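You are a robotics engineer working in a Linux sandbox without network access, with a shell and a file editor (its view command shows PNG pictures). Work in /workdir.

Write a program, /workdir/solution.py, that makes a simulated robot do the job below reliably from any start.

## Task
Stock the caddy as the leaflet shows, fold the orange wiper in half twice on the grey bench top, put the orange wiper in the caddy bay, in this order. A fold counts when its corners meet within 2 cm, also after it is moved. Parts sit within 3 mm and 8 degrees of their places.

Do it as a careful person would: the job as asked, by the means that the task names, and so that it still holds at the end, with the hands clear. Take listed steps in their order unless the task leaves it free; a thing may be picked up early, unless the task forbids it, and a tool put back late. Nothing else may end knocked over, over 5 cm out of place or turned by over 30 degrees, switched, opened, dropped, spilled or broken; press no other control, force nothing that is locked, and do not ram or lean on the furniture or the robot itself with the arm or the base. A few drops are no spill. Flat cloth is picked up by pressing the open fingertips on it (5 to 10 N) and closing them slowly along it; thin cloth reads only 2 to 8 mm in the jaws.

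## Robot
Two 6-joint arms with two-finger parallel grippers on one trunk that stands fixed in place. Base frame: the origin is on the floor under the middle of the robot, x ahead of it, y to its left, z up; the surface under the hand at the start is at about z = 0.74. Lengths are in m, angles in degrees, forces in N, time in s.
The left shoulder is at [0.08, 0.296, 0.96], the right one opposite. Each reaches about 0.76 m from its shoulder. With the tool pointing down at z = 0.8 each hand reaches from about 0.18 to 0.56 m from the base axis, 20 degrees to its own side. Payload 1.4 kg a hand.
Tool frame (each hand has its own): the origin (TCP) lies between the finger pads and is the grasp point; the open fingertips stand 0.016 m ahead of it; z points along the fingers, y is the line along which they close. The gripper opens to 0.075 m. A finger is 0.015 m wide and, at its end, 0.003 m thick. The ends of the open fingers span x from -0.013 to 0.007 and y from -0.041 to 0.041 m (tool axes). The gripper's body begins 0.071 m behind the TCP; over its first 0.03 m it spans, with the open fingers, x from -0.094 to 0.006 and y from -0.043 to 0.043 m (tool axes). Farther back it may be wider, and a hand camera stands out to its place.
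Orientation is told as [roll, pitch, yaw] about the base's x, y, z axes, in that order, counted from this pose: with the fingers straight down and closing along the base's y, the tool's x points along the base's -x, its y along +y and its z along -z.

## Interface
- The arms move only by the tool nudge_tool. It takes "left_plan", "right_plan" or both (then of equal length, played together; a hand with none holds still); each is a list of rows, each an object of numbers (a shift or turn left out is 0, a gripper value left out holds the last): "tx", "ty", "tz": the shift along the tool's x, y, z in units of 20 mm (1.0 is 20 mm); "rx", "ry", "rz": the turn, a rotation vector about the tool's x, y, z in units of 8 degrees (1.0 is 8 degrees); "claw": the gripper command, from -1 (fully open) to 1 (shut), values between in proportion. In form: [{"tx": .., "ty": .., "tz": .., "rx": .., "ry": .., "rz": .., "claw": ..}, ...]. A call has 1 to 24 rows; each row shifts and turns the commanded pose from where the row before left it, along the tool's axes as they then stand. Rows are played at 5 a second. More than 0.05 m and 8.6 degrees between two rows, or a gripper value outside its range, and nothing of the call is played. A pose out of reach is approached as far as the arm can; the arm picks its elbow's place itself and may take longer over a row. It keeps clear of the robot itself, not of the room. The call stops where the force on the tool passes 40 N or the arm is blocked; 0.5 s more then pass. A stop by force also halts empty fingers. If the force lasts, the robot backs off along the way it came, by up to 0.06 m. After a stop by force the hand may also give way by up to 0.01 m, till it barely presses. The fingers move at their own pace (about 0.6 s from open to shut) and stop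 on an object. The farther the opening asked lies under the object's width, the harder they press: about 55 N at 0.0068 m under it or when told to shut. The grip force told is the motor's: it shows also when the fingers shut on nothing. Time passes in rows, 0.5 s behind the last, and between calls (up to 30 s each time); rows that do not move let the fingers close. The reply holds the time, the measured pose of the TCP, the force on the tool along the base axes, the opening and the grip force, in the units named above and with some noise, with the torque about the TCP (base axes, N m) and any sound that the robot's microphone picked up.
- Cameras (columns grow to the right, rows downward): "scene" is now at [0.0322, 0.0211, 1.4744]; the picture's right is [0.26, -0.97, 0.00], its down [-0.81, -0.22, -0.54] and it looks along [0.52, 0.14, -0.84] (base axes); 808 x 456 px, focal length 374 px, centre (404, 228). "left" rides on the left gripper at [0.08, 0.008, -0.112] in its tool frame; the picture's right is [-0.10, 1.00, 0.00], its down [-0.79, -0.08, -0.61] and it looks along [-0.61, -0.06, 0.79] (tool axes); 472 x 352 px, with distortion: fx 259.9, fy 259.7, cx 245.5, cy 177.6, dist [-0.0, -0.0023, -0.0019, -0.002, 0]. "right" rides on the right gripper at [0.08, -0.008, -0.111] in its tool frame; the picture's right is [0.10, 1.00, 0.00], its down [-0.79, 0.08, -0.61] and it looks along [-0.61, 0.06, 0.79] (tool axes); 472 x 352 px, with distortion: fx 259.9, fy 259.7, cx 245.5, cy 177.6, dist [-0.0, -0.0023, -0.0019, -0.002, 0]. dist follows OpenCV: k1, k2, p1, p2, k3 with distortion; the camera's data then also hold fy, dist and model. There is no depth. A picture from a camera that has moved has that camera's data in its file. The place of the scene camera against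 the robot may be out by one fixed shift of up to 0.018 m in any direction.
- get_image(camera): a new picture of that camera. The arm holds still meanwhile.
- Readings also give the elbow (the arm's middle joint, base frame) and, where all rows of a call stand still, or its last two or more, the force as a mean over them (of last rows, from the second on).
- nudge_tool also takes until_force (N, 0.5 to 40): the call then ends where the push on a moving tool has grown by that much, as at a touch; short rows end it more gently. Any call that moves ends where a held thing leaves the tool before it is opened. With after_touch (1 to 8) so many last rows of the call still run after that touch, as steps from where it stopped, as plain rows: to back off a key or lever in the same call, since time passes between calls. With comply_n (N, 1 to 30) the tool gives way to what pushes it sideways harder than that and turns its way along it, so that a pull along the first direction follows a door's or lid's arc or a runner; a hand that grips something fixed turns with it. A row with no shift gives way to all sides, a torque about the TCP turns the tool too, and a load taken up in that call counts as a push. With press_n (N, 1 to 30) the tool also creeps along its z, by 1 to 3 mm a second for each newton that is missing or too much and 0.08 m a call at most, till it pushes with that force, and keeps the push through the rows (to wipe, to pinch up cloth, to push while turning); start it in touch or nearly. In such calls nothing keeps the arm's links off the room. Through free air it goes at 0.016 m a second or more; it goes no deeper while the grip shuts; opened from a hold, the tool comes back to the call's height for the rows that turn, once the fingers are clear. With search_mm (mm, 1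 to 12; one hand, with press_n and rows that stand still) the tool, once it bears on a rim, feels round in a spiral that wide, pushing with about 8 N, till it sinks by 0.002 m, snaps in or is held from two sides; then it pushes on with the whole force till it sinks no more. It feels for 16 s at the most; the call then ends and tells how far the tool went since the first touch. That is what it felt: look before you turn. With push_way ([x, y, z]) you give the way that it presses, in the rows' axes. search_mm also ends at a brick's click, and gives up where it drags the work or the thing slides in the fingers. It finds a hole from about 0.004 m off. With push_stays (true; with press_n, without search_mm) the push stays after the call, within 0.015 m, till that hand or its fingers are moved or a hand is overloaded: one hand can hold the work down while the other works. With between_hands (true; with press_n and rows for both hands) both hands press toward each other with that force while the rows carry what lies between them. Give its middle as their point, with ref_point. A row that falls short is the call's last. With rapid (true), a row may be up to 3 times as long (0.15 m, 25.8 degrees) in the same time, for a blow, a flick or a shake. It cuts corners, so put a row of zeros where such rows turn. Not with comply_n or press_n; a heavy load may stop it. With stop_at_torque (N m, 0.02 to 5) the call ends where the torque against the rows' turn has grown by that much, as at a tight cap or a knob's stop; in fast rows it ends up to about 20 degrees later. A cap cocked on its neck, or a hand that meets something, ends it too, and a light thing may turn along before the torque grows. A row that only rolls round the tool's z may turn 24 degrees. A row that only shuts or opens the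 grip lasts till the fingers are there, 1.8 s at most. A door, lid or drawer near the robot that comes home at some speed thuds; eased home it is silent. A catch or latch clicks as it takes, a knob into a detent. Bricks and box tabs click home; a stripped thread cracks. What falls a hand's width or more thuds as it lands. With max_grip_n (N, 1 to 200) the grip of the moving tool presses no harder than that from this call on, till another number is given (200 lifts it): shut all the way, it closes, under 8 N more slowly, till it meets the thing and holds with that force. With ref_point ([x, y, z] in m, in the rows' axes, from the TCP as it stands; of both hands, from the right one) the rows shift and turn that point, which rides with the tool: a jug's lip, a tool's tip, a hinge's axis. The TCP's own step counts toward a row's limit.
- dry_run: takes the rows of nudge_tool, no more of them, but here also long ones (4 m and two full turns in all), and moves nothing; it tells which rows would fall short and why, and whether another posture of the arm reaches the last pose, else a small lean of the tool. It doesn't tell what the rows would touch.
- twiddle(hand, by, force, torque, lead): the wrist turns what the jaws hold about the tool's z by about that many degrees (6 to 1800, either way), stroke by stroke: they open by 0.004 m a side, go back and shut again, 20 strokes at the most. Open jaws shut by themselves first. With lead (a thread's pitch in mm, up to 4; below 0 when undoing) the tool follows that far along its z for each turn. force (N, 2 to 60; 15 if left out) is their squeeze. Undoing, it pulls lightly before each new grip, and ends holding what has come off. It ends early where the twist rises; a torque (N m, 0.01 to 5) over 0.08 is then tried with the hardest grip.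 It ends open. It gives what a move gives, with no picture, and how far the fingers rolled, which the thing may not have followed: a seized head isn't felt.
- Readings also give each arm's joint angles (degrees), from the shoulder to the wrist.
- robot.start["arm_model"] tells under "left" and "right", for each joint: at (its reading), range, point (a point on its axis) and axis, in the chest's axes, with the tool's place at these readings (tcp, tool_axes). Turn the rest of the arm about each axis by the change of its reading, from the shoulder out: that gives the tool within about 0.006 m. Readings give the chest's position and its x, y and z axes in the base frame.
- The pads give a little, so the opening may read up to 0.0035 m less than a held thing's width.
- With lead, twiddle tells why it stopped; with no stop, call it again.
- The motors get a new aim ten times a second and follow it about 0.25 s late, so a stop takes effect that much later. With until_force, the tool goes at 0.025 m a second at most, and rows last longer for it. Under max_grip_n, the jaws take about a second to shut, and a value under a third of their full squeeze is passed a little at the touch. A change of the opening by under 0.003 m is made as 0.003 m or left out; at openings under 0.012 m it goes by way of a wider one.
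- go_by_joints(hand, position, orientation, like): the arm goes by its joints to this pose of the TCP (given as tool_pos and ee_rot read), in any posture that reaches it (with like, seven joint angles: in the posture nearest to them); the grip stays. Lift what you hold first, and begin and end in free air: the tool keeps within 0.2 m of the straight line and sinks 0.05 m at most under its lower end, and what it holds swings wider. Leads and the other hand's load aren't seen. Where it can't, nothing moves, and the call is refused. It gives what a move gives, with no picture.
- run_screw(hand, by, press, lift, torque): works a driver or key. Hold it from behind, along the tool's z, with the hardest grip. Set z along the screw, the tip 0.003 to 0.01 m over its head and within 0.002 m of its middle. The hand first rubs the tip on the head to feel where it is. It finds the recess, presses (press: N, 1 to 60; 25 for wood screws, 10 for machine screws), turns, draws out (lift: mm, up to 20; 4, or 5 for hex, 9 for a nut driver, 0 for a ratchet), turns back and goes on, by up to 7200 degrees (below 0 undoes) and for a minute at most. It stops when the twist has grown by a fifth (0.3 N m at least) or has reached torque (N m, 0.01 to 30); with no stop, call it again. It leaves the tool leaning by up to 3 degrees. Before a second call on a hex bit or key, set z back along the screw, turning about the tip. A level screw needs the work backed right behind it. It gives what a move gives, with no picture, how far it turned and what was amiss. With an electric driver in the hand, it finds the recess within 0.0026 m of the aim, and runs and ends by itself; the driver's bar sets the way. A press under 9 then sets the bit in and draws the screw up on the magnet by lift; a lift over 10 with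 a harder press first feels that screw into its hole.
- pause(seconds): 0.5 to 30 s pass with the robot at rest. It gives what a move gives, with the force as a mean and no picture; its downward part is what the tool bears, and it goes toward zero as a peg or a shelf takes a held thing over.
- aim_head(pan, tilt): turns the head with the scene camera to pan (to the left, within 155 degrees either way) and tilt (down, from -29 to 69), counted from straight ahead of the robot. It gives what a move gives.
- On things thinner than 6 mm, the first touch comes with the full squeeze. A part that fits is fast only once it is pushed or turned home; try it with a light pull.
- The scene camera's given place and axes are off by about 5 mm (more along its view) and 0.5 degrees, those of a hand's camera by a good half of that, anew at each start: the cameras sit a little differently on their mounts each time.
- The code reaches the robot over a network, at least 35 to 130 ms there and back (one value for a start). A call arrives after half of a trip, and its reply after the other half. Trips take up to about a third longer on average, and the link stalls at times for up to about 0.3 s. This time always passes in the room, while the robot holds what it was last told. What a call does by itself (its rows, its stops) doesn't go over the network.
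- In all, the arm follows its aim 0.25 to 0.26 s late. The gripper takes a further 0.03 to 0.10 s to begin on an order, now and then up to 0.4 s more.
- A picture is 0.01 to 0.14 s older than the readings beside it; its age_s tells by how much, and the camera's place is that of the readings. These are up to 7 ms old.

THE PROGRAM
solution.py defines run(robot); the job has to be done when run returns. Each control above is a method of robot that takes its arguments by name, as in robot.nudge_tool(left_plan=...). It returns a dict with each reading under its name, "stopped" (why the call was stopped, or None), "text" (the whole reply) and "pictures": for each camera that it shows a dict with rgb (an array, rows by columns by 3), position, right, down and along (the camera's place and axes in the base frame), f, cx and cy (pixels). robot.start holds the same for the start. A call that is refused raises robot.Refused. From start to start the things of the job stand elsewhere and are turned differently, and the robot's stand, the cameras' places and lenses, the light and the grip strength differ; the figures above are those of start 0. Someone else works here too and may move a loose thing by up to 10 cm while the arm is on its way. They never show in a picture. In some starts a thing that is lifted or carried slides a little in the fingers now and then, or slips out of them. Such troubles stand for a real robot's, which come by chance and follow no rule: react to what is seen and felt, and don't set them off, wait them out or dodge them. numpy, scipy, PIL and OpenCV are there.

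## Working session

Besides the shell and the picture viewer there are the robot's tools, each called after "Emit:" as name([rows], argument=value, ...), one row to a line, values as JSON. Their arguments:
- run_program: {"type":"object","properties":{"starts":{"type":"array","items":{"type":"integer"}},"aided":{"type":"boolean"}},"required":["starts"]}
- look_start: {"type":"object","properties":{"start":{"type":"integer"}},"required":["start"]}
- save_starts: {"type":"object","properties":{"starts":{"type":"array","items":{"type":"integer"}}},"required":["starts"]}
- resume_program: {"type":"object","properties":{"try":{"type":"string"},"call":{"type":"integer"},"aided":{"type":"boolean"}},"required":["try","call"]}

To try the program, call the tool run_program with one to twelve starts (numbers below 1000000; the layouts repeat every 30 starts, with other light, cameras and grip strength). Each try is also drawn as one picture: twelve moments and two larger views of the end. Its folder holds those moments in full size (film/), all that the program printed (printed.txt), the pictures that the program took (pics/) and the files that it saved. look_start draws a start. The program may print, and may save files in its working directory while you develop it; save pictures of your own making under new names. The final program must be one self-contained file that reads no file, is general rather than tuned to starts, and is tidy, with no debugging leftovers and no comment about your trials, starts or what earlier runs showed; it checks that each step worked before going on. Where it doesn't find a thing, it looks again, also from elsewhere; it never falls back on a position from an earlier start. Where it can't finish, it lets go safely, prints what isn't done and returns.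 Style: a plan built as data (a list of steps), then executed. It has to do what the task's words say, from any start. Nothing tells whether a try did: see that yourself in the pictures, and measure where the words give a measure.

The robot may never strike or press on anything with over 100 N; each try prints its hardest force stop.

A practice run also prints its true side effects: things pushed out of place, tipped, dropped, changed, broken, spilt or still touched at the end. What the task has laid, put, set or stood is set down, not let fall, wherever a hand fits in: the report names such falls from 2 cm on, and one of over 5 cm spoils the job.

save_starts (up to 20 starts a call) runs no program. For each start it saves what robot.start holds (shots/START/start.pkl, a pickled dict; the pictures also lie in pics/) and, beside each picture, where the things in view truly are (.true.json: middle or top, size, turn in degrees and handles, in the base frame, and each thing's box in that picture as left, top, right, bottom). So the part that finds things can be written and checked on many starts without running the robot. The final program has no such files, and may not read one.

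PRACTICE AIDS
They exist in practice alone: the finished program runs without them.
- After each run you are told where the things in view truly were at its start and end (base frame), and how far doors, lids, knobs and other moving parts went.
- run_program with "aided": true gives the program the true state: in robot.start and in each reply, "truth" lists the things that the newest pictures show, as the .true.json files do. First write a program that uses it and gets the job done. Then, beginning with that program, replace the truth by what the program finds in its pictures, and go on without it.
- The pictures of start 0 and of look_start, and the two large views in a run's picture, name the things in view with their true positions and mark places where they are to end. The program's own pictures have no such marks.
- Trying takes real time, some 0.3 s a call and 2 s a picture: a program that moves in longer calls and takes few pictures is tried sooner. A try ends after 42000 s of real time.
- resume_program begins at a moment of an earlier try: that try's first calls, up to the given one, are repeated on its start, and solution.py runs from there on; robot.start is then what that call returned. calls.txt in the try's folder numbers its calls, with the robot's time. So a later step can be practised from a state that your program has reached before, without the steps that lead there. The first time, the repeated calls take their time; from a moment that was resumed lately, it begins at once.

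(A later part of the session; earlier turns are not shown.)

Emit:
run_program(starts=[600,603,606,607,610,613,616,619,622,625,626,628])

```text
start 600: the program ran to its end; ended at 5704 s after 2904 calls; force stops 0; side effects: none; picture: runs/226_start600/film.png
truly, at the start (base frame, m): oil bottle middle [0.612, 0.344, 0.784], turned -157.0 degrees; spirit bottle middle [0.304, 0.44, 0.778], turned 89.0 degrees; grease pot middle [0.709, 0.355, 0.764], turned -65.0 degrees; polish bottle middle [0.298, 0.344, 0.774], turned 88.0 degrees; swab tube middle [0.407, 0.429, 0.78], turned 78.0 degrees; brass brush middle [0.587, 0.288, 0.781], turned -69.0 degrees; go gauge middle [0.465, 0.403, 0.773], turned -94.0 degrees; loupe middle [0.537, 0.34, 0.761], turned -34.0 degrees; no-go gauge middle [0.393, 0.343, 0.773], turned -64.0 degrees; bristle brush middle [0.352, 0.333, 0.781], turned -68.0 degrees; orange wiper middle [0.424, -0.151, 0.764], its own corners [[0.425, -0.152, 0.741], [0.429, -0.251, 0.747], [0.478, -0.137, 0.753], [0.371, -0.069, 0.741]], 18% lying open; grey bench top top [0.598, -0.06, 0.74], turned -90.0 degrees; caddy bay top [0.398, 0.155, 0.744], turned -90.0 degrees; care caddy middle [0.448, 0.155, 0.752], turned -90.0 degrees
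truly, at the end (base frame, m): oil bottle middle [0.57, 0.229, 0.788], turned -169.0 degrees; spirit bottle middle [0.57, 0.193, 0.781], turned -36.0 degrees; grease pot middle [0.57, 0.154, 0.768], turned -11.0 degrees; polish bottle middle [0.571, 0.119, 0.778], turned -44.0 degrees; swab tube middle [0.569, 0.082, 0.784], turned -11.0 degrees; brass brush middle [0.521, 0.228, 0.785], turned -75.0 degrees; go gauge middle [0.521, 0.192, 0.776], turned 157.0 degrees; loupe middle [0.521, 0.154, 0.765], turned -45.0 degrees; no-go gauge middle [0.52, 0.119, 0.777], turned -95.0 degrees; bristle brush middle [0.522, 0.08, 0.785], turned -92.0 degrees; orange wiper middle [0.394, 0.147, 0.749], its own corners [[0.333, 0.08, 0.753], [0.345, 0.085, 0.748], [0.33, 0.066, 0.745], [0.34, 0.078, 0.766]], 26% lying open; grey bench top top [0.598, -0.06, 0.74], turned -90.0 degrees; caddy bay top [0.398, 0.155, 0.744], turned -90.0 degrees
Trouble: the fingers did not catch the wiper
Trouble: the fingers did not catch the wiper
Trouble: the fingers did not catch the wiper
Trouble: the fingers did not catch the wiper
Trouble: the fingers did not catch the wiper
Trouble: the fingers did not catch the wiper
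The job is done.

start 603: the program ran to its end; ended at 5687 s after 2915 calls; force stops 0; side effects: none; picture: runs/226_start603/film.png
truly, at the start (base frame, m): oil bottle middle [0.387, 0.395, 0.784], turned -43.0 degrees; spirit bottle middle [0.698, 0.391, 0.778], turned 142.0 degrees; grease pot middle [0.318, 0.297, 0.764], turned -92.0 degrees; polish bottle middle [0.565, 0.319, 0.774], turned 123.0 degrees; swab tube middle [0.467, 0.314, 0.78], turned 97.0 degrees; brass brush middle [0.62, 0.351, 0.781], turned -60.0 degrees; go gauge middle [0.36, 0.285, 0.773], turned -116.0 degrees; loupe middle [0.678, 0.327, 0.761], turned 93.0 degrees; no-go gauge middle [0.41, 0.291, 0.773], turned -69.0 degrees; bristle brush middle [0.571, 0.239, 0.781], turned -63.0 degrees; orange wiper middle [0.599, -0.229, 0.763], its own corners [[0.594, -0.241, 0.742], [0.592, -0.314, 0.741], [0.639, -0.219, 0.741], [0.57, -0.114, 0.741]], 22% lying open; grey bench top top [0.648, -0.11, 0.74], turned -90.0 degrees; caddy bay top [0.448, 0.105, 0.744], turned -90.0 degrees; care caddy middle [0.498, 0.105, 0.752], turned -90.0 degrees
truly, at the end (base frame, m): oil bottle middle [0.62, 0.179, 0.788], turned -73.0 degrees; spirit bottle middle [0.619, 0.141, 0.781], turned 173.0 degrees; grease pot middle [0.619, 0.105, 0.768], turned -122.0 degrees; polish bottle middle [0.621, 0.067, 0.778], turned 116.0 degrees; swab tube middle [0.62, 0.031, 0.784], turned 91.0 degrees; brass brush middle [0.572, 0.178, 0.785], turned -78.0 degrees; go gauge middle [0.572, 0.142, 0.777], turned -69.0 degrees; loupe middle [0.758, 0.311, 0.752], turned 78.0 degrees; no-go gauge middle [0.57, 0.069, 0.777], turned -90.0 degrees; bristle brush middle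 [0.571, 0.031, 0.785], turned -63.0 degrees; orange wiper middle [0.538, -0.161, 0.749], its own corners [[0.463, -0.313, 0.751], [0.634, -0.281, 0.758], [0.623, -0.02, 0.741], [0.413, -0.054, 0.761]], 69% lying open; grey bench top top [0.648, -0.11, 0.74], turned -90.0 degrees; caddy bay top [0.448, 0.105, 0.744], turned -90.0 degrees
Trouble: the loupe is not where it should be
Trouble: the hand finds no way with the loupe
Trouble: the hand finds no way with the loupe
Trouble: the hand finds no way with the loupe
Trouble: the hand finds no way with the loupe
Trouble: the hand finds no way with the loupe
Trouble: the hand finds no way with the loupe
Trouble: the hand finds no way with the loupe
Trouble: the fingers did not catch the wiper
Trouble: the fingers did not catch the wiper
Trouble: the fingers did not catch the wiper
Trouble: the fingers did not catch the wiper
Trouble: the fingers did not catch the wiper
Trouble: the fingers did not catch the wiper
Trouble: the fingers did not catch the wiper
Trouble: the fingers did not catch the wiper
Trouble: the hands cannot take the wiper where it lies
Not done: put the loupe into its socket; see that the caddy is stocked; spread the wiper out; fold the wiper in half; smooth the first fold; fold the wiper in half again; smooth the second fold; put the wiper into the bay; smooth the wiper in the bay

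start 606: the program ran to its end; ended at 1860 s after 1104 calls; force stops 0; side effects: none; picture: runs/226_start606/film.png
truly, at the start (base frame, m): oil bottle middle [0.556, 0.307, 0.784], turned 54.0 degrees; spirit bottle middle [0.795, 0.426, 0.778], turned -130.0 degrees; grease pot middle [0.399, 0.462, 0.764], turned -112.0 degrees; polish bottle middle [0.328, 0.315, 0.774], turned -159.0 degrees; swab tube middle [0.443, 0.383, 0.78], turned 158.0 degrees; brass brush middle [0.502, 0.377, 0.781], turned -59.0 degrees; go gauge middle [0.495, 0.333, 0.773], turned -95.0 degrees; loupe middle [0.649, 0.418, 0.761], turned 76.0 degrees; no-go gauge middle [0.351, 0.364, 0.773], turned -58.0 degrees; bristle brush middle [0.405, 0.322, 0.781], turned -78.0 degrees; orange wiper middle [0.6, -0.101, 0.763], its own corners [[0.59, -0.101, 0.742], [0.541, -0.19, 0.746], [0.63, -0.075, 0.759], [0.63, 0.018, 0.744]], 25% lying open; caddy bay top [0.448, 0.155, 0.744], turned -90.0 degrees; care caddy middle [0.498, 0.155, 0.752], turned -90.0 degrees
truly, at the end (base frame, m): oil bottle middle [0.62, 0.228, 0.788], turned 36.0 degrees; spirit bottle middle [0.619, 0.192, 0.781], turned -106.0 degrees; grease pot middle [0.621, 0.155, 0.768], turned -154.0 degrees; polish bottle middle [0.62, 0.119, 0.778], turned 87.0 degrees; swab tube middle [0.619, 0.08, 0.784], turned 146.0 degrees; brass brush middle [0.572, 0.229, 0.785], turned -77.0 degrees; go gauge middle [0.57, 0.192, 0.776], turned -151.0 degrees; loupe middle [0.571, 0.155, 0.765], turned 52.0 degrees; no-go gauge middle [0.57, 0.118, 0.777], turned -93.0 degrees; bristle brush middle [0.571, 0.081, 0.785], turned -90.0 degrees; orange wiper middle [0.443, 0.15, 0.748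], its own corners [[0.39, 0.064, 0.755], [0.392, 0.065, 0.751], [0.388, 0.067, 0.746], [0.385, 0.078, 0.756]], 26% lying open; grey bench top top [0.648, -0.06, 0.74], turned -90.0 degrees; caddy bay top [0.448, 0.155, 0.744], turned -90.0 degrees
Trouble: the hand finds no way with the spirit bottle
Trouble: the hand finds no way with the spirit bottle
Trouble: the hand finds no way with the spirit bottle
Trouble: the hand finds no way with the spirit bottle
Trouble: the hand finds no way with the spirit bottle
Trouble: the hand finds no way with the spirit bottle
Trouble: the go gauge does not go into its socket
Trouble: the go gauge does not go into its socket
Trouble: the go gauge does not go into its socket
The job is done.

start 607: the program ran to its end; ended at 1416 s after 780 calls; force stops 0; side effects: none; picture: runs/226_start607/film.png
truly, at the start (base frame, m): oil bottle middle [0.527, 0.409, 0.784], turned -39.0 degrees; spirit bottle middle [0.327, 0.471, 0.778], turned 145.0 degrees; grease pot middle [0.615, 0.465, 0.764], turned 28.0 degrees; polish bottle middle [0.488, 0.348, 0.774], turned -71.0 degrees; swab tube middle [0.668, 0.354, 0.78], turned -70.0 degrees; brass brush middle [0.418, 0.415, 0.781], turned -82.0 degrees; go gauge middle [0.352, 0.348, 0.773], turned -96.0 degrees; no-go gauge middle [0.378, 0.454, 0.773], turned -55.0 degrees; bristle brush middle [0.398, 0.359, 0.781], turned -86.0 degrees; orange wiper middle [0.448, -0.138, 0.76], its own corners [[0.449, -0.149, 0.741], [0.394, -0.229, 0.745], [0.455, -0.099, 0.774], [0.455, -0.026, 0.741]], 23% lying open; grey bench top top [0.598, -0.01, 0.74], turned -90.0 degrees; caddy bay top [0.398, 0.205, 0.744], turned -90.0 degrees; care caddy middle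 [0.448, 0.205, 0.752], turned -90.0 degrees
truly, at the end (base frame, m): oil bottle middle [0.57, 0.279, 0.788], turned -57.0 degrees; spirit bottle middle [0.57, 0.241, 0.781], turned 144.0 degrees; grease pot middle [0.57, 0.204, 0.768], turned 70.0 degrees; polish bottle middle [0.569, 0.168, 0.778], turned -149.0 degrees; swab tube middle [0.569, 0.13, 0.784], turned -70.0 degrees; brass brush middle [0.52, 0.279, 0.785], turned -93.0 degrees; go gauge middle [0.521, 0.242, 0.776], turned 168.0 degrees; loupe middle [0.521, 0.206, 0.765], turned -13.0 degrees; no-go gauge middle [0.521, 0.167, 0.777], turned -30.0 degrees; bristle brush middle [0.52, 0.13, 0.785], turned -110.0 degrees; orange wiper middle [0.396, 0.198, 0.749], its own corners [[0.33, 0.143, 0.753], [0.347, 0.109, 0.752], [0.333, 0.109, 0.753], [0.34, 0.127, 0.759]], 28% lying open; grey bench top top [0.598, -0.01, 0.74], turned -90.0 degrees; caddy bay top [0.398, 0.205, 0.744], turned -90.0 degrees
Trouble: the fingers did not catch the wiper
The job is done.

start 610: the program ran to its end; ended at 5698 s after 2901 calls; force stops 0; side effects: none; picture: runs/226_start610/film.png
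truly, at the start (base frame, m): oil bottle middle [0.657, 0.218, 0.784], turned -141.0 degrees; spirit bottle middle [0.432, 0.379, 0.778], turned 60.0 degrees; grease pot middle [0.621, 0.282, 0.764], turned 175.0 degrees; polish bottle middle [0.462, 0.266, 0.774], turned -141.0 degrees; brass brush middle [0.516, 0.292, 0.781], turned -58.0 degrees; go gauge middle [0.35, 0.187, 0.773], turned -100.0 degrees; loupe middle [0.541, 0.198, 0.761], turned 136.0 degrees; no-go gauge middle [0.447, 0.313, 0.773], turned -69.0 degrees; bristle brush middle [0.448, 0.192, 0.781], turned -62.0 degrees; orange wiper middle [0.545, -0.233, 0.762], its own corners [[0.55, -0.249, 0.741], [0.5, -0.331, 0.749], [0.569, -0.22, 0.741], [0.552, -0.126, 0.741]], 21% lying open; grey bench top top [0.648, -0.16, 0.74], turned -90.0 degrees; caddy bay top [0.448, 0.055, 0.744], turned -90.0 degrees; care caddy middle [0.498, 0.055, 0.752], turned -90.0 degrees
truly, at the end (base frame, m): oil bottle middle [0.619, 0.129, 0.788], turned -147.0 degrees; spirit bottle middle [0.619, 0.093, 0.781], turned 24.0 degrees; grease pot middle [0.62, 0.054, 0.768], turned -137.0 degrees; polish bottle middle [0.621, 0.018, 0.778], turned -135.0 degrees; swab tube middle [0.62, -0.018, 0.784], turned 44.0 degrees; brass brush middle [0.572, 0.128, 0.785], turned -70.0 degrees; go gauge middle [0.572, 0.091, 0.776], turned -30.0 degrees; loupe middle [0.571, 0.055, 0.765], turned 125.0 degrees; no-go gauge middle [0.57, 0.019, 0.777], turned -81.0 degrees; bristle brush middle [0.57, -0.019, 0.785], turned -57.0 degrees; orange wiper middle [0.547, -0.279, 0.745], its own corners [[0.66, -0.118, 0.748], [0.601, -0.345, 0.763], [0.349, -0.375, 0.746], [0.633, -0.371, 0.741]], 48% lying open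; grey bench top top [0.648, -0.16, 0.74], turned -90.0 degrees; caddy bay top [0.448, 0.055, 0.744], turned -90.0 degrees
Trouble: the fingers did not catch both plies
Trouble: the hands cannot take the wiper where it lies
Trouble: the fingers did not catch the wiper
Trouble: the hands cannot take the wiper where it lies
Trouble: the fingers did not catch the wiper
Trouble: the wiper does not fall open
Trouble: the fingers did not catch the wiper
Trouble: the fingers did not catch the wiper
Trouble: the fingers did not catch the wiper
Trouble: the hands cannot take the wiper where it lies
Trouble: the hands cannot take the wiper where it lies
Not done: spread the wiper out; fold the wiper in half; smooth the first fold; fold the wiper in half again; smooth the second fold; put the wiper into the bay; smooth the wiper in the bay

start 613: the program ran to its end; ended at 3420 s after 1776 calls; force stops 0; side effects: none; picture: runs/226_start613/film.png
truly, at the start (base frame, m): oil bottle middle [0.605, 0.26, 0.784], turned 17.0 degrees; spirit bottle middle [0.642, 0.357, 0.778], turned 129.0 degrees; grease pot middle [0.408, 0.311, 0.764], turned -91.0 degrees; polish bottle middle [0.545, 0.246, 0.774], turned -45.0 degrees; swab tube middle [0.34, 0.324, 0.78], turned 12.0 degrees; brass brush middle [0.493, 0.302, 0.781], turned -98.0 degrees; go gauge middle [0.334, 0.277, 0.773], turned -123.0 degrees; loupe middle [0.509, 0.38, 0.761], turned -62.0 degrees; no-go gauge middle [0.388, 0.384, 0.773], turned -75.0 degrees; bristle brush middle [0.38, 0.234, 0.781], turned -81.0 degrees; orange wiper middle [0.495, -0.244, 0.762], its own corners [[0.488, -0.232, 0.741], [0.417, -0.303, 0.741], [0.542, -0.241, 0.741], [0.557, -0.147, 0.741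]], 24% lying open; grey bench top top [0.598, -0.11, 0.74], turned -90.0 degrees; caddy bay top [0.398, 0.105, 0.744], turned -90.0 degrees; care caddy middle [0.448, 0.105, 0.752], turned -90.0 degrees
truly, at the end (base frame, m): oil bottle middle [0.569, 0.179, 0.788], turned 5.0 degrees; spirit bottle middle [0.57, 0.143, 0.781], turned 45.0 degrees; grease pot middle [0.57, 0.106, 0.768], turned -175.0 degrees; polish bottle middle [0.57, 0.068, 0.778], turned -106.0 degrees; swab tube middle [0.569, 0.032, 0.784], turned -34.0 degrees; brass brush middle [0.521, 0.179, 0.785], turned -104.0 degrees; go gauge middle [0.521, 0.143, 0.776], turned 100.0 degrees; loupe middle [0.52, 0.105, 0.765], turned -86.0 degrees; no-go gauge middle [0.521, 0.069, 0.777], turned -117.0 degrees; bristle brush middle [0.521, 0.032, 0.785], turned -81.0 degrees; orange wiper middle [0.392, 0.113, 0.75], its own corners [[0.323, 0.034, 0.748], [0.352, 0.072, 0.749], [0.323, 0.048, 0.756], [0.326, 0.047, 0.754]], 26% lying open; grey bench top top [0.598, -0.11, 0.74], turned -90.0 degrees; caddy bay top [0.398, 0.105, 0.744], turned -90.0 degrees
Trouble: the fingers did not catch the wiper
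Trouble: the fingers did not catch the wiper
Trouble: the fingers did not catch the wiper
Trouble: the fingers did not catch the wiper
The job is done.

start 616: the program ran to its end; ended at 5642 s after 2867 calls; force stops 0; side effects: none; picture: runs/226_start616/film.png
truly, at the start (base frame, m): oil bottle middle [0.536, 0.39, 0.784], turned -136.0 degrees; spirit bottle middle [0.672, 0.191, 0.778], turned -85.0 degrees; grease pot middle [0.381, 0.312, 0.764], turned -133.0 degrees; polish bottle middle [0.514, 0.197, 0.774], turned -150.0 degrees; swab tube middle [0.651, 0.245, 0.78], turned 41.0 degrees; brass brush middle [0.498, 0.271, 0.781], turned -80.0 degrees; go gauge middle [0.351, 0.256, 0.773], turned -109.0 degrees; loupe middle [0.295, 0.21, 0.761], turned -110.0 degrees; no-go gauge middle [0.444, 0.208, 0.773], turned -72.0 degrees; bristle brush middle [0.357, 0.193, 0.781], turned -63.0 degrees; orange wiper middle [0.573, -0.274, 0.764], its own corners [[0.568, -0.298, 0.741], [0.55, -0.369, 0.741], [0.608, -0.236, 0.741], [0.548, -0.161, 0.741]], 24% lying open; grey bench top top [0.598, -0.16, 0.74], turned -90.0 degrees; caddy bay top [0.398, 0.055, 0.744], turned -90.0 degrees; care caddy middle [0.448, 0.055, 0.752], turned -90.0 degrees
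truly, at the end (base frame, m): oil bottle middle [0.573, 0.133, 0.788], turned 155.0 degrees; spirit bottle middle [0.572, 0.096, 0.781], turned 171.0 degrees; grease pot middle [0.57, 0.059, 0.768], turned 111.0 degrees; polish bottle middle [0.568, 0.021, 0.778], turned 153.0 degrees; swab tube middle [0.567, -0.015, 0.784], turned -39.0 degrees; brass brush middle [0.524, 0.134, 0.785], turned -82.0 degrees; go gauge middle [0.523, 0.097, 0.776], turned -148.0 degrees; loupe middle [0.52, 0.06, 0.765], turned -120.0 degrees; no-go gauge middle [0.519, 0.023, 0.777], turned -91.0 degrees; bristle brush middle [0.518, -0.014, 0.785], turned -51.0 degrees; orange wiper middle [0.397, -0.262, 0.745], its own corners [[0.275, -0.369, 0.743], [0.284, -0.114, 0.741], [0.567, -0.145, 0.741], [0.492, -0.399, 0.743]], 83% lying open; grey bench top top [0.598, -0.16, 0.74], turned -90.0 degrees; caddy bay top [0.398, 0.065, 0.744], turned -92.0 degrees
Trouble: the go gauge is not found
Trouble: a move was cut short (stopped in row 9 (left hand): the held thing left the tool; the commanded pose is now the measured one)
Trouble: the go gauge is not found
Trouble: the fingers missed the go gauge
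Trouble: the fingers did not catch the wiper
Trouble: the fingers did not catch the wiper
Trouble: the fingers did not catch the wiper
Trouble: the fingers did not catch the wiper
Trouble: the fingers did not catch the wiper
Trouble: the fingers did not catch the wiper
Trouble: the fingers did not catch the wiper
Not done: spread the wiper out; fold the wiper in half; smooth the first fold; fold the wiper in half again; smooth the second fold; put the wiper into the bay; smooth the wiper in the bay

start 619: the program ran to its end; ended at 995 s after 604 calls; force stops 0; side effects: none; picture: runs/226_start619/film.png
truly, at the start (base frame, m): oil bottle middle [0.518, 0.343, 0.784], turned -39.0 degrees; spirit bottle middle [0.604, 0.198, 0.778], turned 88.0 degrees; grease pot middle [0.506, 0.444, 0.764], turned -132.0 degrees; polish bottle middle [0.639, 0.288, 0.774], turned -27.0 degrees; swab tube middle [0.385, 0.406, 0.78], turned 22.0 degrees; brass brush middle [0.435, 0.34, 0.781], turned -110.0 degrees; go gauge middle [0.391, 0.269, 0.773], turned -97.0 degrees; loupe middle [0.304, 0.34, 0.761], turned 13.0 degrees; no-go gauge middle [0.235, 0.249, 0.773], turned -62.0 degrees; bristle brush middle [0.43, 0.288, 0.781], turned -83.0 degrees; orange wiper middle [0.497, -0.192, 0.762], its own corners [[0.486, -0.203, 0.741], [0.475, -0.304, 0.757], [0.504, -0.182, 0.765], [0.451, -0.109, 0.741]], 23% lying open; grey bench top top [0.548, -0.11, 0.74], turned -90.0 degrees; caddy bay top [0.348, 0.105, 0.744], turned -90.0 degrees; care caddy middle [0.398, 0.105, 0.752], turned -90.0 degrees
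truly, at the end (base frame, m): oil bottle middle [0.52, 0.179, 0.788], turned -57.0 degrees; spirit bottle middle [0.519, 0.142, 0.781], turned 15.0 degrees; grease pot middle [0.521, 0.106, 0.768], turned 58.0 degrees; polish bottle middle [0.519, 0.068, 0.778], turned -99.0 degrees; swab tube middle [0.519, 0.031, 0.784], turned -56.0 degrees; brass brush middle [0.471, 0.179, 0.785], turned -116.0 degrees; go gauge middle [0.471, 0.142, 0.776], turned -108.0 degrees; loupe middle [0.472, 0.104, 0.765], turned -88.0 degrees; no-go gauge middle [0.472, 0.068, 0.776], turned -116.0 degrees; bristle brush middle [0.472, 0.031, 0.785], turned -89.0 degrees; orange wiper middle [0.338, 0.109, 0.748], its own corners [[0.267, 0.05, 0.745], [0.269, 0.048, 0.754], [0.265, 0.044, 0.748], [0.266, 0.044, 0.747]], 26% lying open; grey bench top top [0.548, -0.11, 0.74], turned -90.0 degrees; caddy bay top [0.348, 0.105, 0.744], turned -90.0 degrees
Trouble: the grease pot does not go into its socket
The job is done.

start 622: the program ran to its end; ended at 5924 s after 2912 calls; force stops 0; side effects: none; picture: runs/226_start622/film.png
truly, at the start (base frame, m): oil bottle middle [0.51, 0.236, 0.784], turned -8.0 degrees; spirit bottle middle [0.483, 0.383, 0.778], turned -88.0 degrees; grease pot middle [0.6, 0.145, 0.764], turned -93.0 degrees; polish bottle middle [0.619, 0.246, 0.774], turned 14.0 degrees; swab tube middle [0.284, 0.372, 0.78], turned 147.0 degrees; brass brush middle [0.437, 0.232, 0.781], turned -111.0 degrees; go gauge middle [0.317, 0.189, 0.773], turned -103.0 degrees; loupe middle [0.303, 0.226, 0.761], turned 92.0 degrees; no-go gauge middle [0.312, 0.273, 0.773], turned -71.0 degrees; bristle brush middle [0.441, 0.19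, 0.781], turned -72.0 degrees; orange wiper middle [0.458, -0.279, 0.765], its own corners [[0.468, -0.284, 0.741], [0.403, -0.355, 0.741], [0.501, -0.26, 0.76], [0.473, -0.17, 0.741]], 19% lying open; grey bench top top [0.548, -0.16, 0.74], turned -90.0 degrees; caddy bay top [0.348, 0.055, 0.744], turned -90.0 degrees; care caddy middle [0.398, 0.055, 0.752], turned -90.0 degrees
truly, at the end (base frame, m): oil bottle middle [0.519, 0.128, 0.788], turned -20.0 degrees; spirit bottle middle [0.52, 0.093, 0.781], turned 99.0 degrees; grease pot middle [0.521, 0.055, 0.768], turned -165.0 degrees; polish bottle middle [0.519, 0.018, 0.778], turned -59.0 degrees; swab tube middle [0.52, -0.019, 0.784], turned 14.0 degrees; brass brush middle [0.47, 0.13, 0.785], turned -76.0 degrees; go gauge middle [0.47, 0.092, 0.776], turned 173.0 degrees; loupe middle [0.471, 0.056, 0.765], turned -16.0 degrees; no-go gauge middle [0.47, 0.018, 0.777], turned -95.0 degrees; bristle brush middle [0.471, -0.02, 0.785], turned -72.0 degrees; orange wiper middle [0.348, 0.054, 0.749], its own corners [[0.287, -0.017, 0.753], [0.295, -0.021, 0.751], [0.303, -0.041, 0.758], [0.288, -0.024, 0.745]], 28% lying open; grey bench top top [0.548, -0.16, 0.74], turned -90.0 degrees; caddy bay top [0.348, 0.055, 0.744], turned -90.0 degrees
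Trouble: the loupe is not where it should be
Trouble: the fingers did not catch the wiper
Trouble: the fingers did not catch the wiper
Trouble: the fingers did not catch the wiper
Trouble: the fingers did not catch the wiper
Trouble: the fingers did not catch the wiper
Trouble: the fingers did not catch the wiper
Trouble: the fingers did not catch the wiper
Not done: smooth the second fold; smooth the wiper in the bay

start 625: the program ran to its end; ended at 5210 s after 2601 calls; force stops 0; side effects: none; picture: runs/226_start625/film.png
truly, at the start (base frame, m): oil bottle middle [0.507, 0.265, 0.784], turned -85.0 degrees; spirit bottle middle [0.41, 0.229, 0.778], turned -69.0 degrees; grease pot middle [0.462, 0.385, 0.764], turned 4.0 degrees; polish bottle middle [0.58, 0.252, 0.774], turned -128.0 degrees; swab tube middle [0.555, 0.142, 0.78], turned 46.0 degrees; brass brush middle [0.453, 0.217, 0.781], turned -90.0 degrees; go gauge middle [0.301, 0.254, 0.773], turned -85.0 degrees; loupe middle [0.197, 0.29, 0.761], turned 62.0 degrees; no-go gauge middle [0.254, 0.328, 0.773], turned -67.0 degrees; bristle brush middle [0.225, 0.215, 0.781], turned -93.0 degrees; orange wiper middle [0.373, -0.197, 0.763], its own corners [[0.375, -0.222, 0.741], [0.304, -0.263, 0.741], [0.411, -0.177, 0.748], [0.425, -0.092, 0.741]], 23% lying open; grey bench top top [0.498, -0.16, 0.74], turned -90.0 degrees; caddy bay top [0.298, 0.055, 0.744], turned -90.0 degrees; care caddy middle [0.348, 0.055, 0.752], turned -90.0 degrees; leaflet middle [0.707, -0.02, 0.873], turned -88.0 degrees
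truly, at the end (base frame, m): oil bottle middle [0.47, 0.129, 0.788], turned -103.0 degrees; spirit bottle middle [0.471, 0.092, 0.781], turned -131.0 degrees; grease pot middle [0.47, 0.056, 0.768], turned -164.0 degrees; polish bottle middle [0.471, 0.019, 0.778], turned 161.0 degrees; swab tube middle [0.47, -0.019, 0.784], turned -9.0 degrees; brass brush middle [0.421, 0.13, 0.785], turned -72.0 degrees; go gauge middle [0.421, 0.092, 0.777], turned -151.0 degrees; loupe middle [0.197, 0.29, 0.761], turned 62.0 degrees; no-go gauge middle [0.421, 0.018, 0.777], turned 137.0 degrees; bristle brush middle [0.42, -0.018, 0.785], turned -31.0 degrees; orange wiper middle [0.304, 0.048, 0.749], its own corners [[0.246, -0.022, 0.754], [0.245, -0.031, 0.745], [0.242, -0.03, 0.752], [0.251, -0.031, 0.756]], 26% lying open; grey bench top top [0.498, -0.16, 0.74], turned -90.0 degrees; caddy bay top [0.298, 0.055, 0.744], turned -90.0 degrees
Trouble: the hand finds no way with the loupe
Trouble: the loupe is not found
Trouble: the loupe is not found
Trouble: the loupe is not found
Trouble: the loupe is not found
Trouble: the loupe is not found
Trouble: the bristle brush does not go into its socket
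Trouble: the loupe is not found
Trouble: the loupe is not found
Trouble: the fingers did not catch the wiper
Trouble: a move was cut short (stopped in row 7 (right hand): the held thing left the tool; the commanded pose is now the measured one)
Trouble: the fingers did not catch the wiper
Trouble: the fingers did not catch the wiper
Not done: put the loupe into its socket; see that the caddy is stocked

start 626: the program ran to its end; ended at 3293 s after 1624 calls; force stops 0; side effects: none; picture: runs/226_start626/film.png
truly, at the start (base frame, m): oil bottle middle [0.48, 0.257, 0.784], turned 119.0 degrees; spirit bottle middle [0.368, 0.434, 0.778], turned 107.0 degrees; grease pot middle [0.608, 0.391, 0.764], turned 1.0 degrees; polish bottle middle [0.231, 0.301, 0.774], turned 7.0 degrees; swab tube middle [0.418, 0.316, 0.78], turned -35.0 degrees; brass brush middle [0.465, 0.327, 0.781], turned -86.0 degrees; go gauge middle [0.245, 0.236, 0.773], turned -112.0 degrees; loupe middle [0.287, 0.336, 0.761], turned -118.0 degrees; no-go gauge middle [0.387, 0.257, 0.773], turned -82.0 degrees; bristle brush middle [0.332, 0.294, 0.781], turned -99.0 degrees; orange wiper middle [0.504, -0.201, 0.762], its own corners [[0.501, -0.184, 0.741], [0.433, -0.261, 0.741], [0.527, -0.2, 0.741], [0.549, -0.098, 0.742]], 23% lying open; grey bench top top [0.548, -0.11, 0.74], turned -90.0 degrees; caddy bay top [0.348, 0.105, 0.744], turned -90.0 degrees; care caddy middle [0.398, 0.105, 0.752], turned -90.0 degrees
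truly, at the end (base frame, m): oil bottle middle [0.519, 0.178, 0.788], turned 107.0 degrees; spirit bottle middle [0.521, 0.143, 0.781], turned -79.0 degrees; grease pot middle [0.52, 0.106, 0.768], turned -89.0 degrees; polish bottle middle [0.521, 0.069, 0.778], turned -137.0 degrees; swab tube middle [0.52, 0.031, 0.784], turned -108.0 degrees; brass brush middle [0.471, 0.18, 0.785], turned -92.0 degrees; go gauge middle [0.471, 0.142, 0.776], turned -125.0 degrees; loupe middle [0.47, 0.105, 0.765], turned 130.0 degrees; no-go gauge middle [0.471, 0.069, 0.777], turned -166.0 degrees; bristle brush middle [0.471, 0.031, 0.785], turned -112.0 degrees; orange wiper middle [0.34, 0.096, 0.749], its own corners [[0.277, 0.014, 0.753], [0.272, 0.027, 0.75], [0.274, 0.035, 0.745], [0.274, 0.022, 0.753]], 26% lying open; grey bench top top [0.548, -0.11, 0.74], turned -90.0 degrees; caddy bay top [0.348, 0.105, 0.744], turned -90.0 degrees
Trouble: the fingers did not catch the wiper
Trouble: the fingers did not catch the wiper
Trouble: the fingers did not catch the wiper
The job is done.

start 628: the program ran to its end; ended at 1541 s after 798 calls; force stops 0; side effects: none; picture: runs/226_start628/film.png
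truly, at the start (base frame, m): spirit bottle middle [0.584, 0.249, 0.778], turned -26.0 degrees; grease pot middle [0.435, 0.338, 0.764], turned 151.0 degrees; polish bottle middle [0.3, 0.362, 0.774], turned 168.0 degrees; swab tube middle [0.432, 0.204, 0.78], turned 10.0 degrees; brass brush middle [0.414, 0.261, 0.781], turned -55.0 degrees; go gauge middle [0.297, 0.189, 0.773], turned -109.0 degrees; loupe middle [0.342, 0.258, 0.761], turned 152.0 degrees; no-go gauge middle [0.278, 0.264, 0.773], turned -99.0 degrees; bristle brush middle [0.481, 0.223, 0.781], turned -74.0 degrees; orange wiper middle [0.455, -0.225, 0.764], its own corners [[0.454, -0.25, 0.751], [0.429, -0.312, 0.745], [0.466, -0.181, 0.741], [0.439, -0.105, 0.741]], 23% lying open; grey bench top top [0.598, -0.16, 0.74], turned -90.0 degrees; caddy bay top [0.398, 0.055, 0.744], turned -90.0 degrees; care caddy middle [0.448, 0.055, 0.752], turned -90.0 degrees; leaflet middle [0.743, 0.044, 0.873], turned -94.0 degrees
truly, at the end (base frame, m): oil bottle middle [0.571, 0.129, 0.788], turned 80.0 degrees; spirit bottle middle [0.569, 0.092, 0.781], turned -97.0 degrees; grease pot middle [0.57, 0.056, 0.768], turned 55.0 degrees; polish bottle middle [0.569, 0.018, 0.778], turned 30.0 degrees; swab tube middle [0.57, -0.018, 0.784], turned -50.0 degrees; brass brush middle [0.522, 0.129, 0.785], turned -56.0 degrees; go gauge middle [0.522, 0.093, 0.776], turned -151.0 degrees; loupe middle [0.522, 0.054, 0.765], turned 141.0 degrees; no-go gauge middle [0.522, 0.017, 0.776], turned -69.0 degrees; bristle brush middle [0.521, -0.02, 0.785], turned -68.0 degrees; orange wiper middle [0.394, 0.043, 0.748], its own corners [[0.33, -0.026, 0.757], [0.331, -0.037, 0.753], [0.331,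 -0.032, 0.746], [0.331, -0.032, 0.745]], 26% lying open; grey bench top top [0.598, -0.16, 0.74], turned -90.0 degrees; caddy bay top [0.398, 0.055, 0.744], turned -90.0 degrees
The job is done.
```

```bash
cd /workdir; ls -la solution.py; wc -l solution.py; grep -n "PATIENCE" solution.py; diff -rq dev/src dev/src_bak226; ls -d runs/226_*
```

```text
-rw-r--r-- 1 agent agent 146908 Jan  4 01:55 solution.py
2976 solution.py
2867:PATIENCE = {False: 13300, True: 14400}
2946:        if failures[step.name] >= step.tries or monotonic() - rig.began > PATIENCE[step.vital]:
runs/226_start600
runs/226_start603
runs/226_start606
runs/226_start607
runs/226_start610
runs/226_start613
runs/226_start616
runs/226_start619
runs/226_start622
runs/226_start625
runs/226_start626
runs/226_start628
```

```bash
cd /workdir/dev; cat src/90_run.py; cat ed.py | head -40
```

```text
# ---------------------------------------------------------------- the job


# The seconds of real time after which a failed step is not tried again, and the same for a vital one.
PATIENCE = {False: 13300, True: 14400}


@dataclass
class Step:
    """A step of the job: how it is done, how its result is checked, and how the robot gets clear after trouble.

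    A step that has spoilt the work goes back to the one named by back_to. When its tries or the
    time are used up, the job goes on without it, unless it is vital.
    """

    name: str
    do: Callable
    check: Callable
    recover: Callable
    tries: int
    back_to: str = None
    vital: bool = False


def wiper_step(name, do, check, tries=40, **options):
    def act(rig, room):
        outline, room.wiper = room.wiper or look_over(rig, room), None
        do(rig, room, outline)

    def verify(rig, room):
        room.wiper = look_over(rig, room)
        return check(rig, room, room.wiper)

    return Step(name, act, verify, let_go, tries, **options)


def make_plan():
    spreading = "spread the wiper out"
    stocking = [Step(f"put the {kind.name} into its socket", partial(stock, kind), partial(is_seated, kind), regain_parts, tries=6)
                for kind in sorted(KINDS, key=lambda kind: kind.step)]
    return [
        Step("find the parts", survey_room, lambda rig, room: not missing_kinds(room), regain_parts, tries=2),
        *stocking,
        Step("see that the caddy is stocked", survey_room, is_stocked, regain_parts, tries=3, back_to=stocking[0].name),
        Step("free the hands", free_hands, lambda rig, room: not room.held, regain_parts, tries=3),
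        wiper_step(spreading, spread_wiper, lies_flat, tries=200, vital=True),
        wiper_step("fold the wiper in half", fold_first, lies_halved, back_to=spreading, vital=True),
        wiper_step("smooth the first fold", smooth_corners, halves_match, back_to=spreading),
        wiper_step("fold the wiper in half again", fold_second, lies_stacked, back_to=spreading, vital=True),
        wiper_step("smooth the second fold", smooth_stack, quarters_match, back_to=spreading),
        wiper_step("put the wiper into the bay", stow_wiper, lies_in_bay, back_to=spreading, vital=True),
        wiper_step("smooth the wiper in the bay", smooth_corners, rests_in_bay, back_to=spreading),
    ]


def attempt(action, rig, room):
    """What an action gives, or the trouble that it ran into."""
    try:
        return action(rig, room)
    except (Trouble, rig.robot.Refused, ValueError, LookupError, cv2.error) as trouble:
        dbg_trouble(trouble)  #dbg
        print(f"Trouble: {trouble}")
        return Trouble(trouble)


def holds_good(step, rig, room):
    result = attempt(step.check, rig, room)
    return bool(result) and not isinstance(result, Trouble)


def execute(plan, rig, room):
    """Go through the plan, checking each step and repeating what has failed; tells the steps that are not done."""
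    names, failures, undone, index = [step.name for step in plan], Counter(), set(), 0
    while index < len(plan):
        step = plan[index]
        dbg_step(step, rig, room)  #dbg
        outcome = attempt(step.do, rig, room)
        if isinstance(outcome, Trouble):
            attempt(step.recover, rig, room)
        elif holds_good(step, rig, room):
            dbg_result(step, room, True)  #dbg
            undone.discard(step.name)
            index += 1
            continue
        dbg_result(step, room, False)  #dbg
        failures[step.name] += 1
        undone.add(step.name)
        if failures[step.name] >= step.tries or monotonic() - rig.began > PATIENCE[step.vital]:
            if step.vital:
                return [name for name in names if name in undone or name in names[index:]]
            index += 1
        elif step.back_to and not (isinstance(outcome, Trouble) and failures[step.name] % 3 and holds_good(plan[index - 1], rig, room)):
            index = names.index(step.back_to)
    return [name for name in names if name in undone]


def get_bearings(rig, _=None):
    """Find the caddy and the room, and fit the arms and the scene camera to them."""
    rig.swing({hand: park_pose(hand) for hand in SIDE})
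    rig.take(rig.robot.aim_head(pan=0, tilt=HEAD_TILT))
    view = rig.look("scene")
    room = find_room(view, rig.arms)
    caddy = calibrate(rig, room)
    _D.caddy = caddy  #dbg
    view = rig.look("scene")
    rig.scene_error = fit_scene_camera(view, caddy, find_room(view, rig.arms).caddy)
    dbg_save("cal", sig=start_sig(rig.robot), caddy=caddy, arms={h: (a.errors, a.camera_error) for h, a in rig.arms.items()}, scene=rig.scene_error)  #dbg
    return replace(find_room(rig.look("scene"), rig.arms), caddy=caddy)


def run(robot):
    rig, plan = Rig(robot), make_plan()
    undone = [step.name for step in plan]
    for _ in range(3):
        room = attempt(get_bearings, rig, None)
        if not isinstance(room, Trouble):
            undone = execute(plan, rig, room)
            attempt(free_hands, rig, room)
            break
    print("Not done: " + "; ".join(undone) if undone else "The job is done.")
def sub(f,a,b,n=1):
    f='src/'+f if '/' not in f else f
    s=open(f).read(); assert a in s,(f,a); open(f,'w').write(s.replace(a,b) if n==0 else s.replace(a,b,n))
def between(f,a,b,new):
    f='src/'+f if '/' not in f else f
    s=open(f).read(); i=s.index(a); j=s.index(b,i) if b else len(s); open(f,'w').write(s[:i]+new+s[j:])
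W,H,S,F,R,ST,SV='60_wiper.py','62_handling.py','64_spreading.py','66_folding.py','90_run.py','50_stocking.py','45_survey.py'
```

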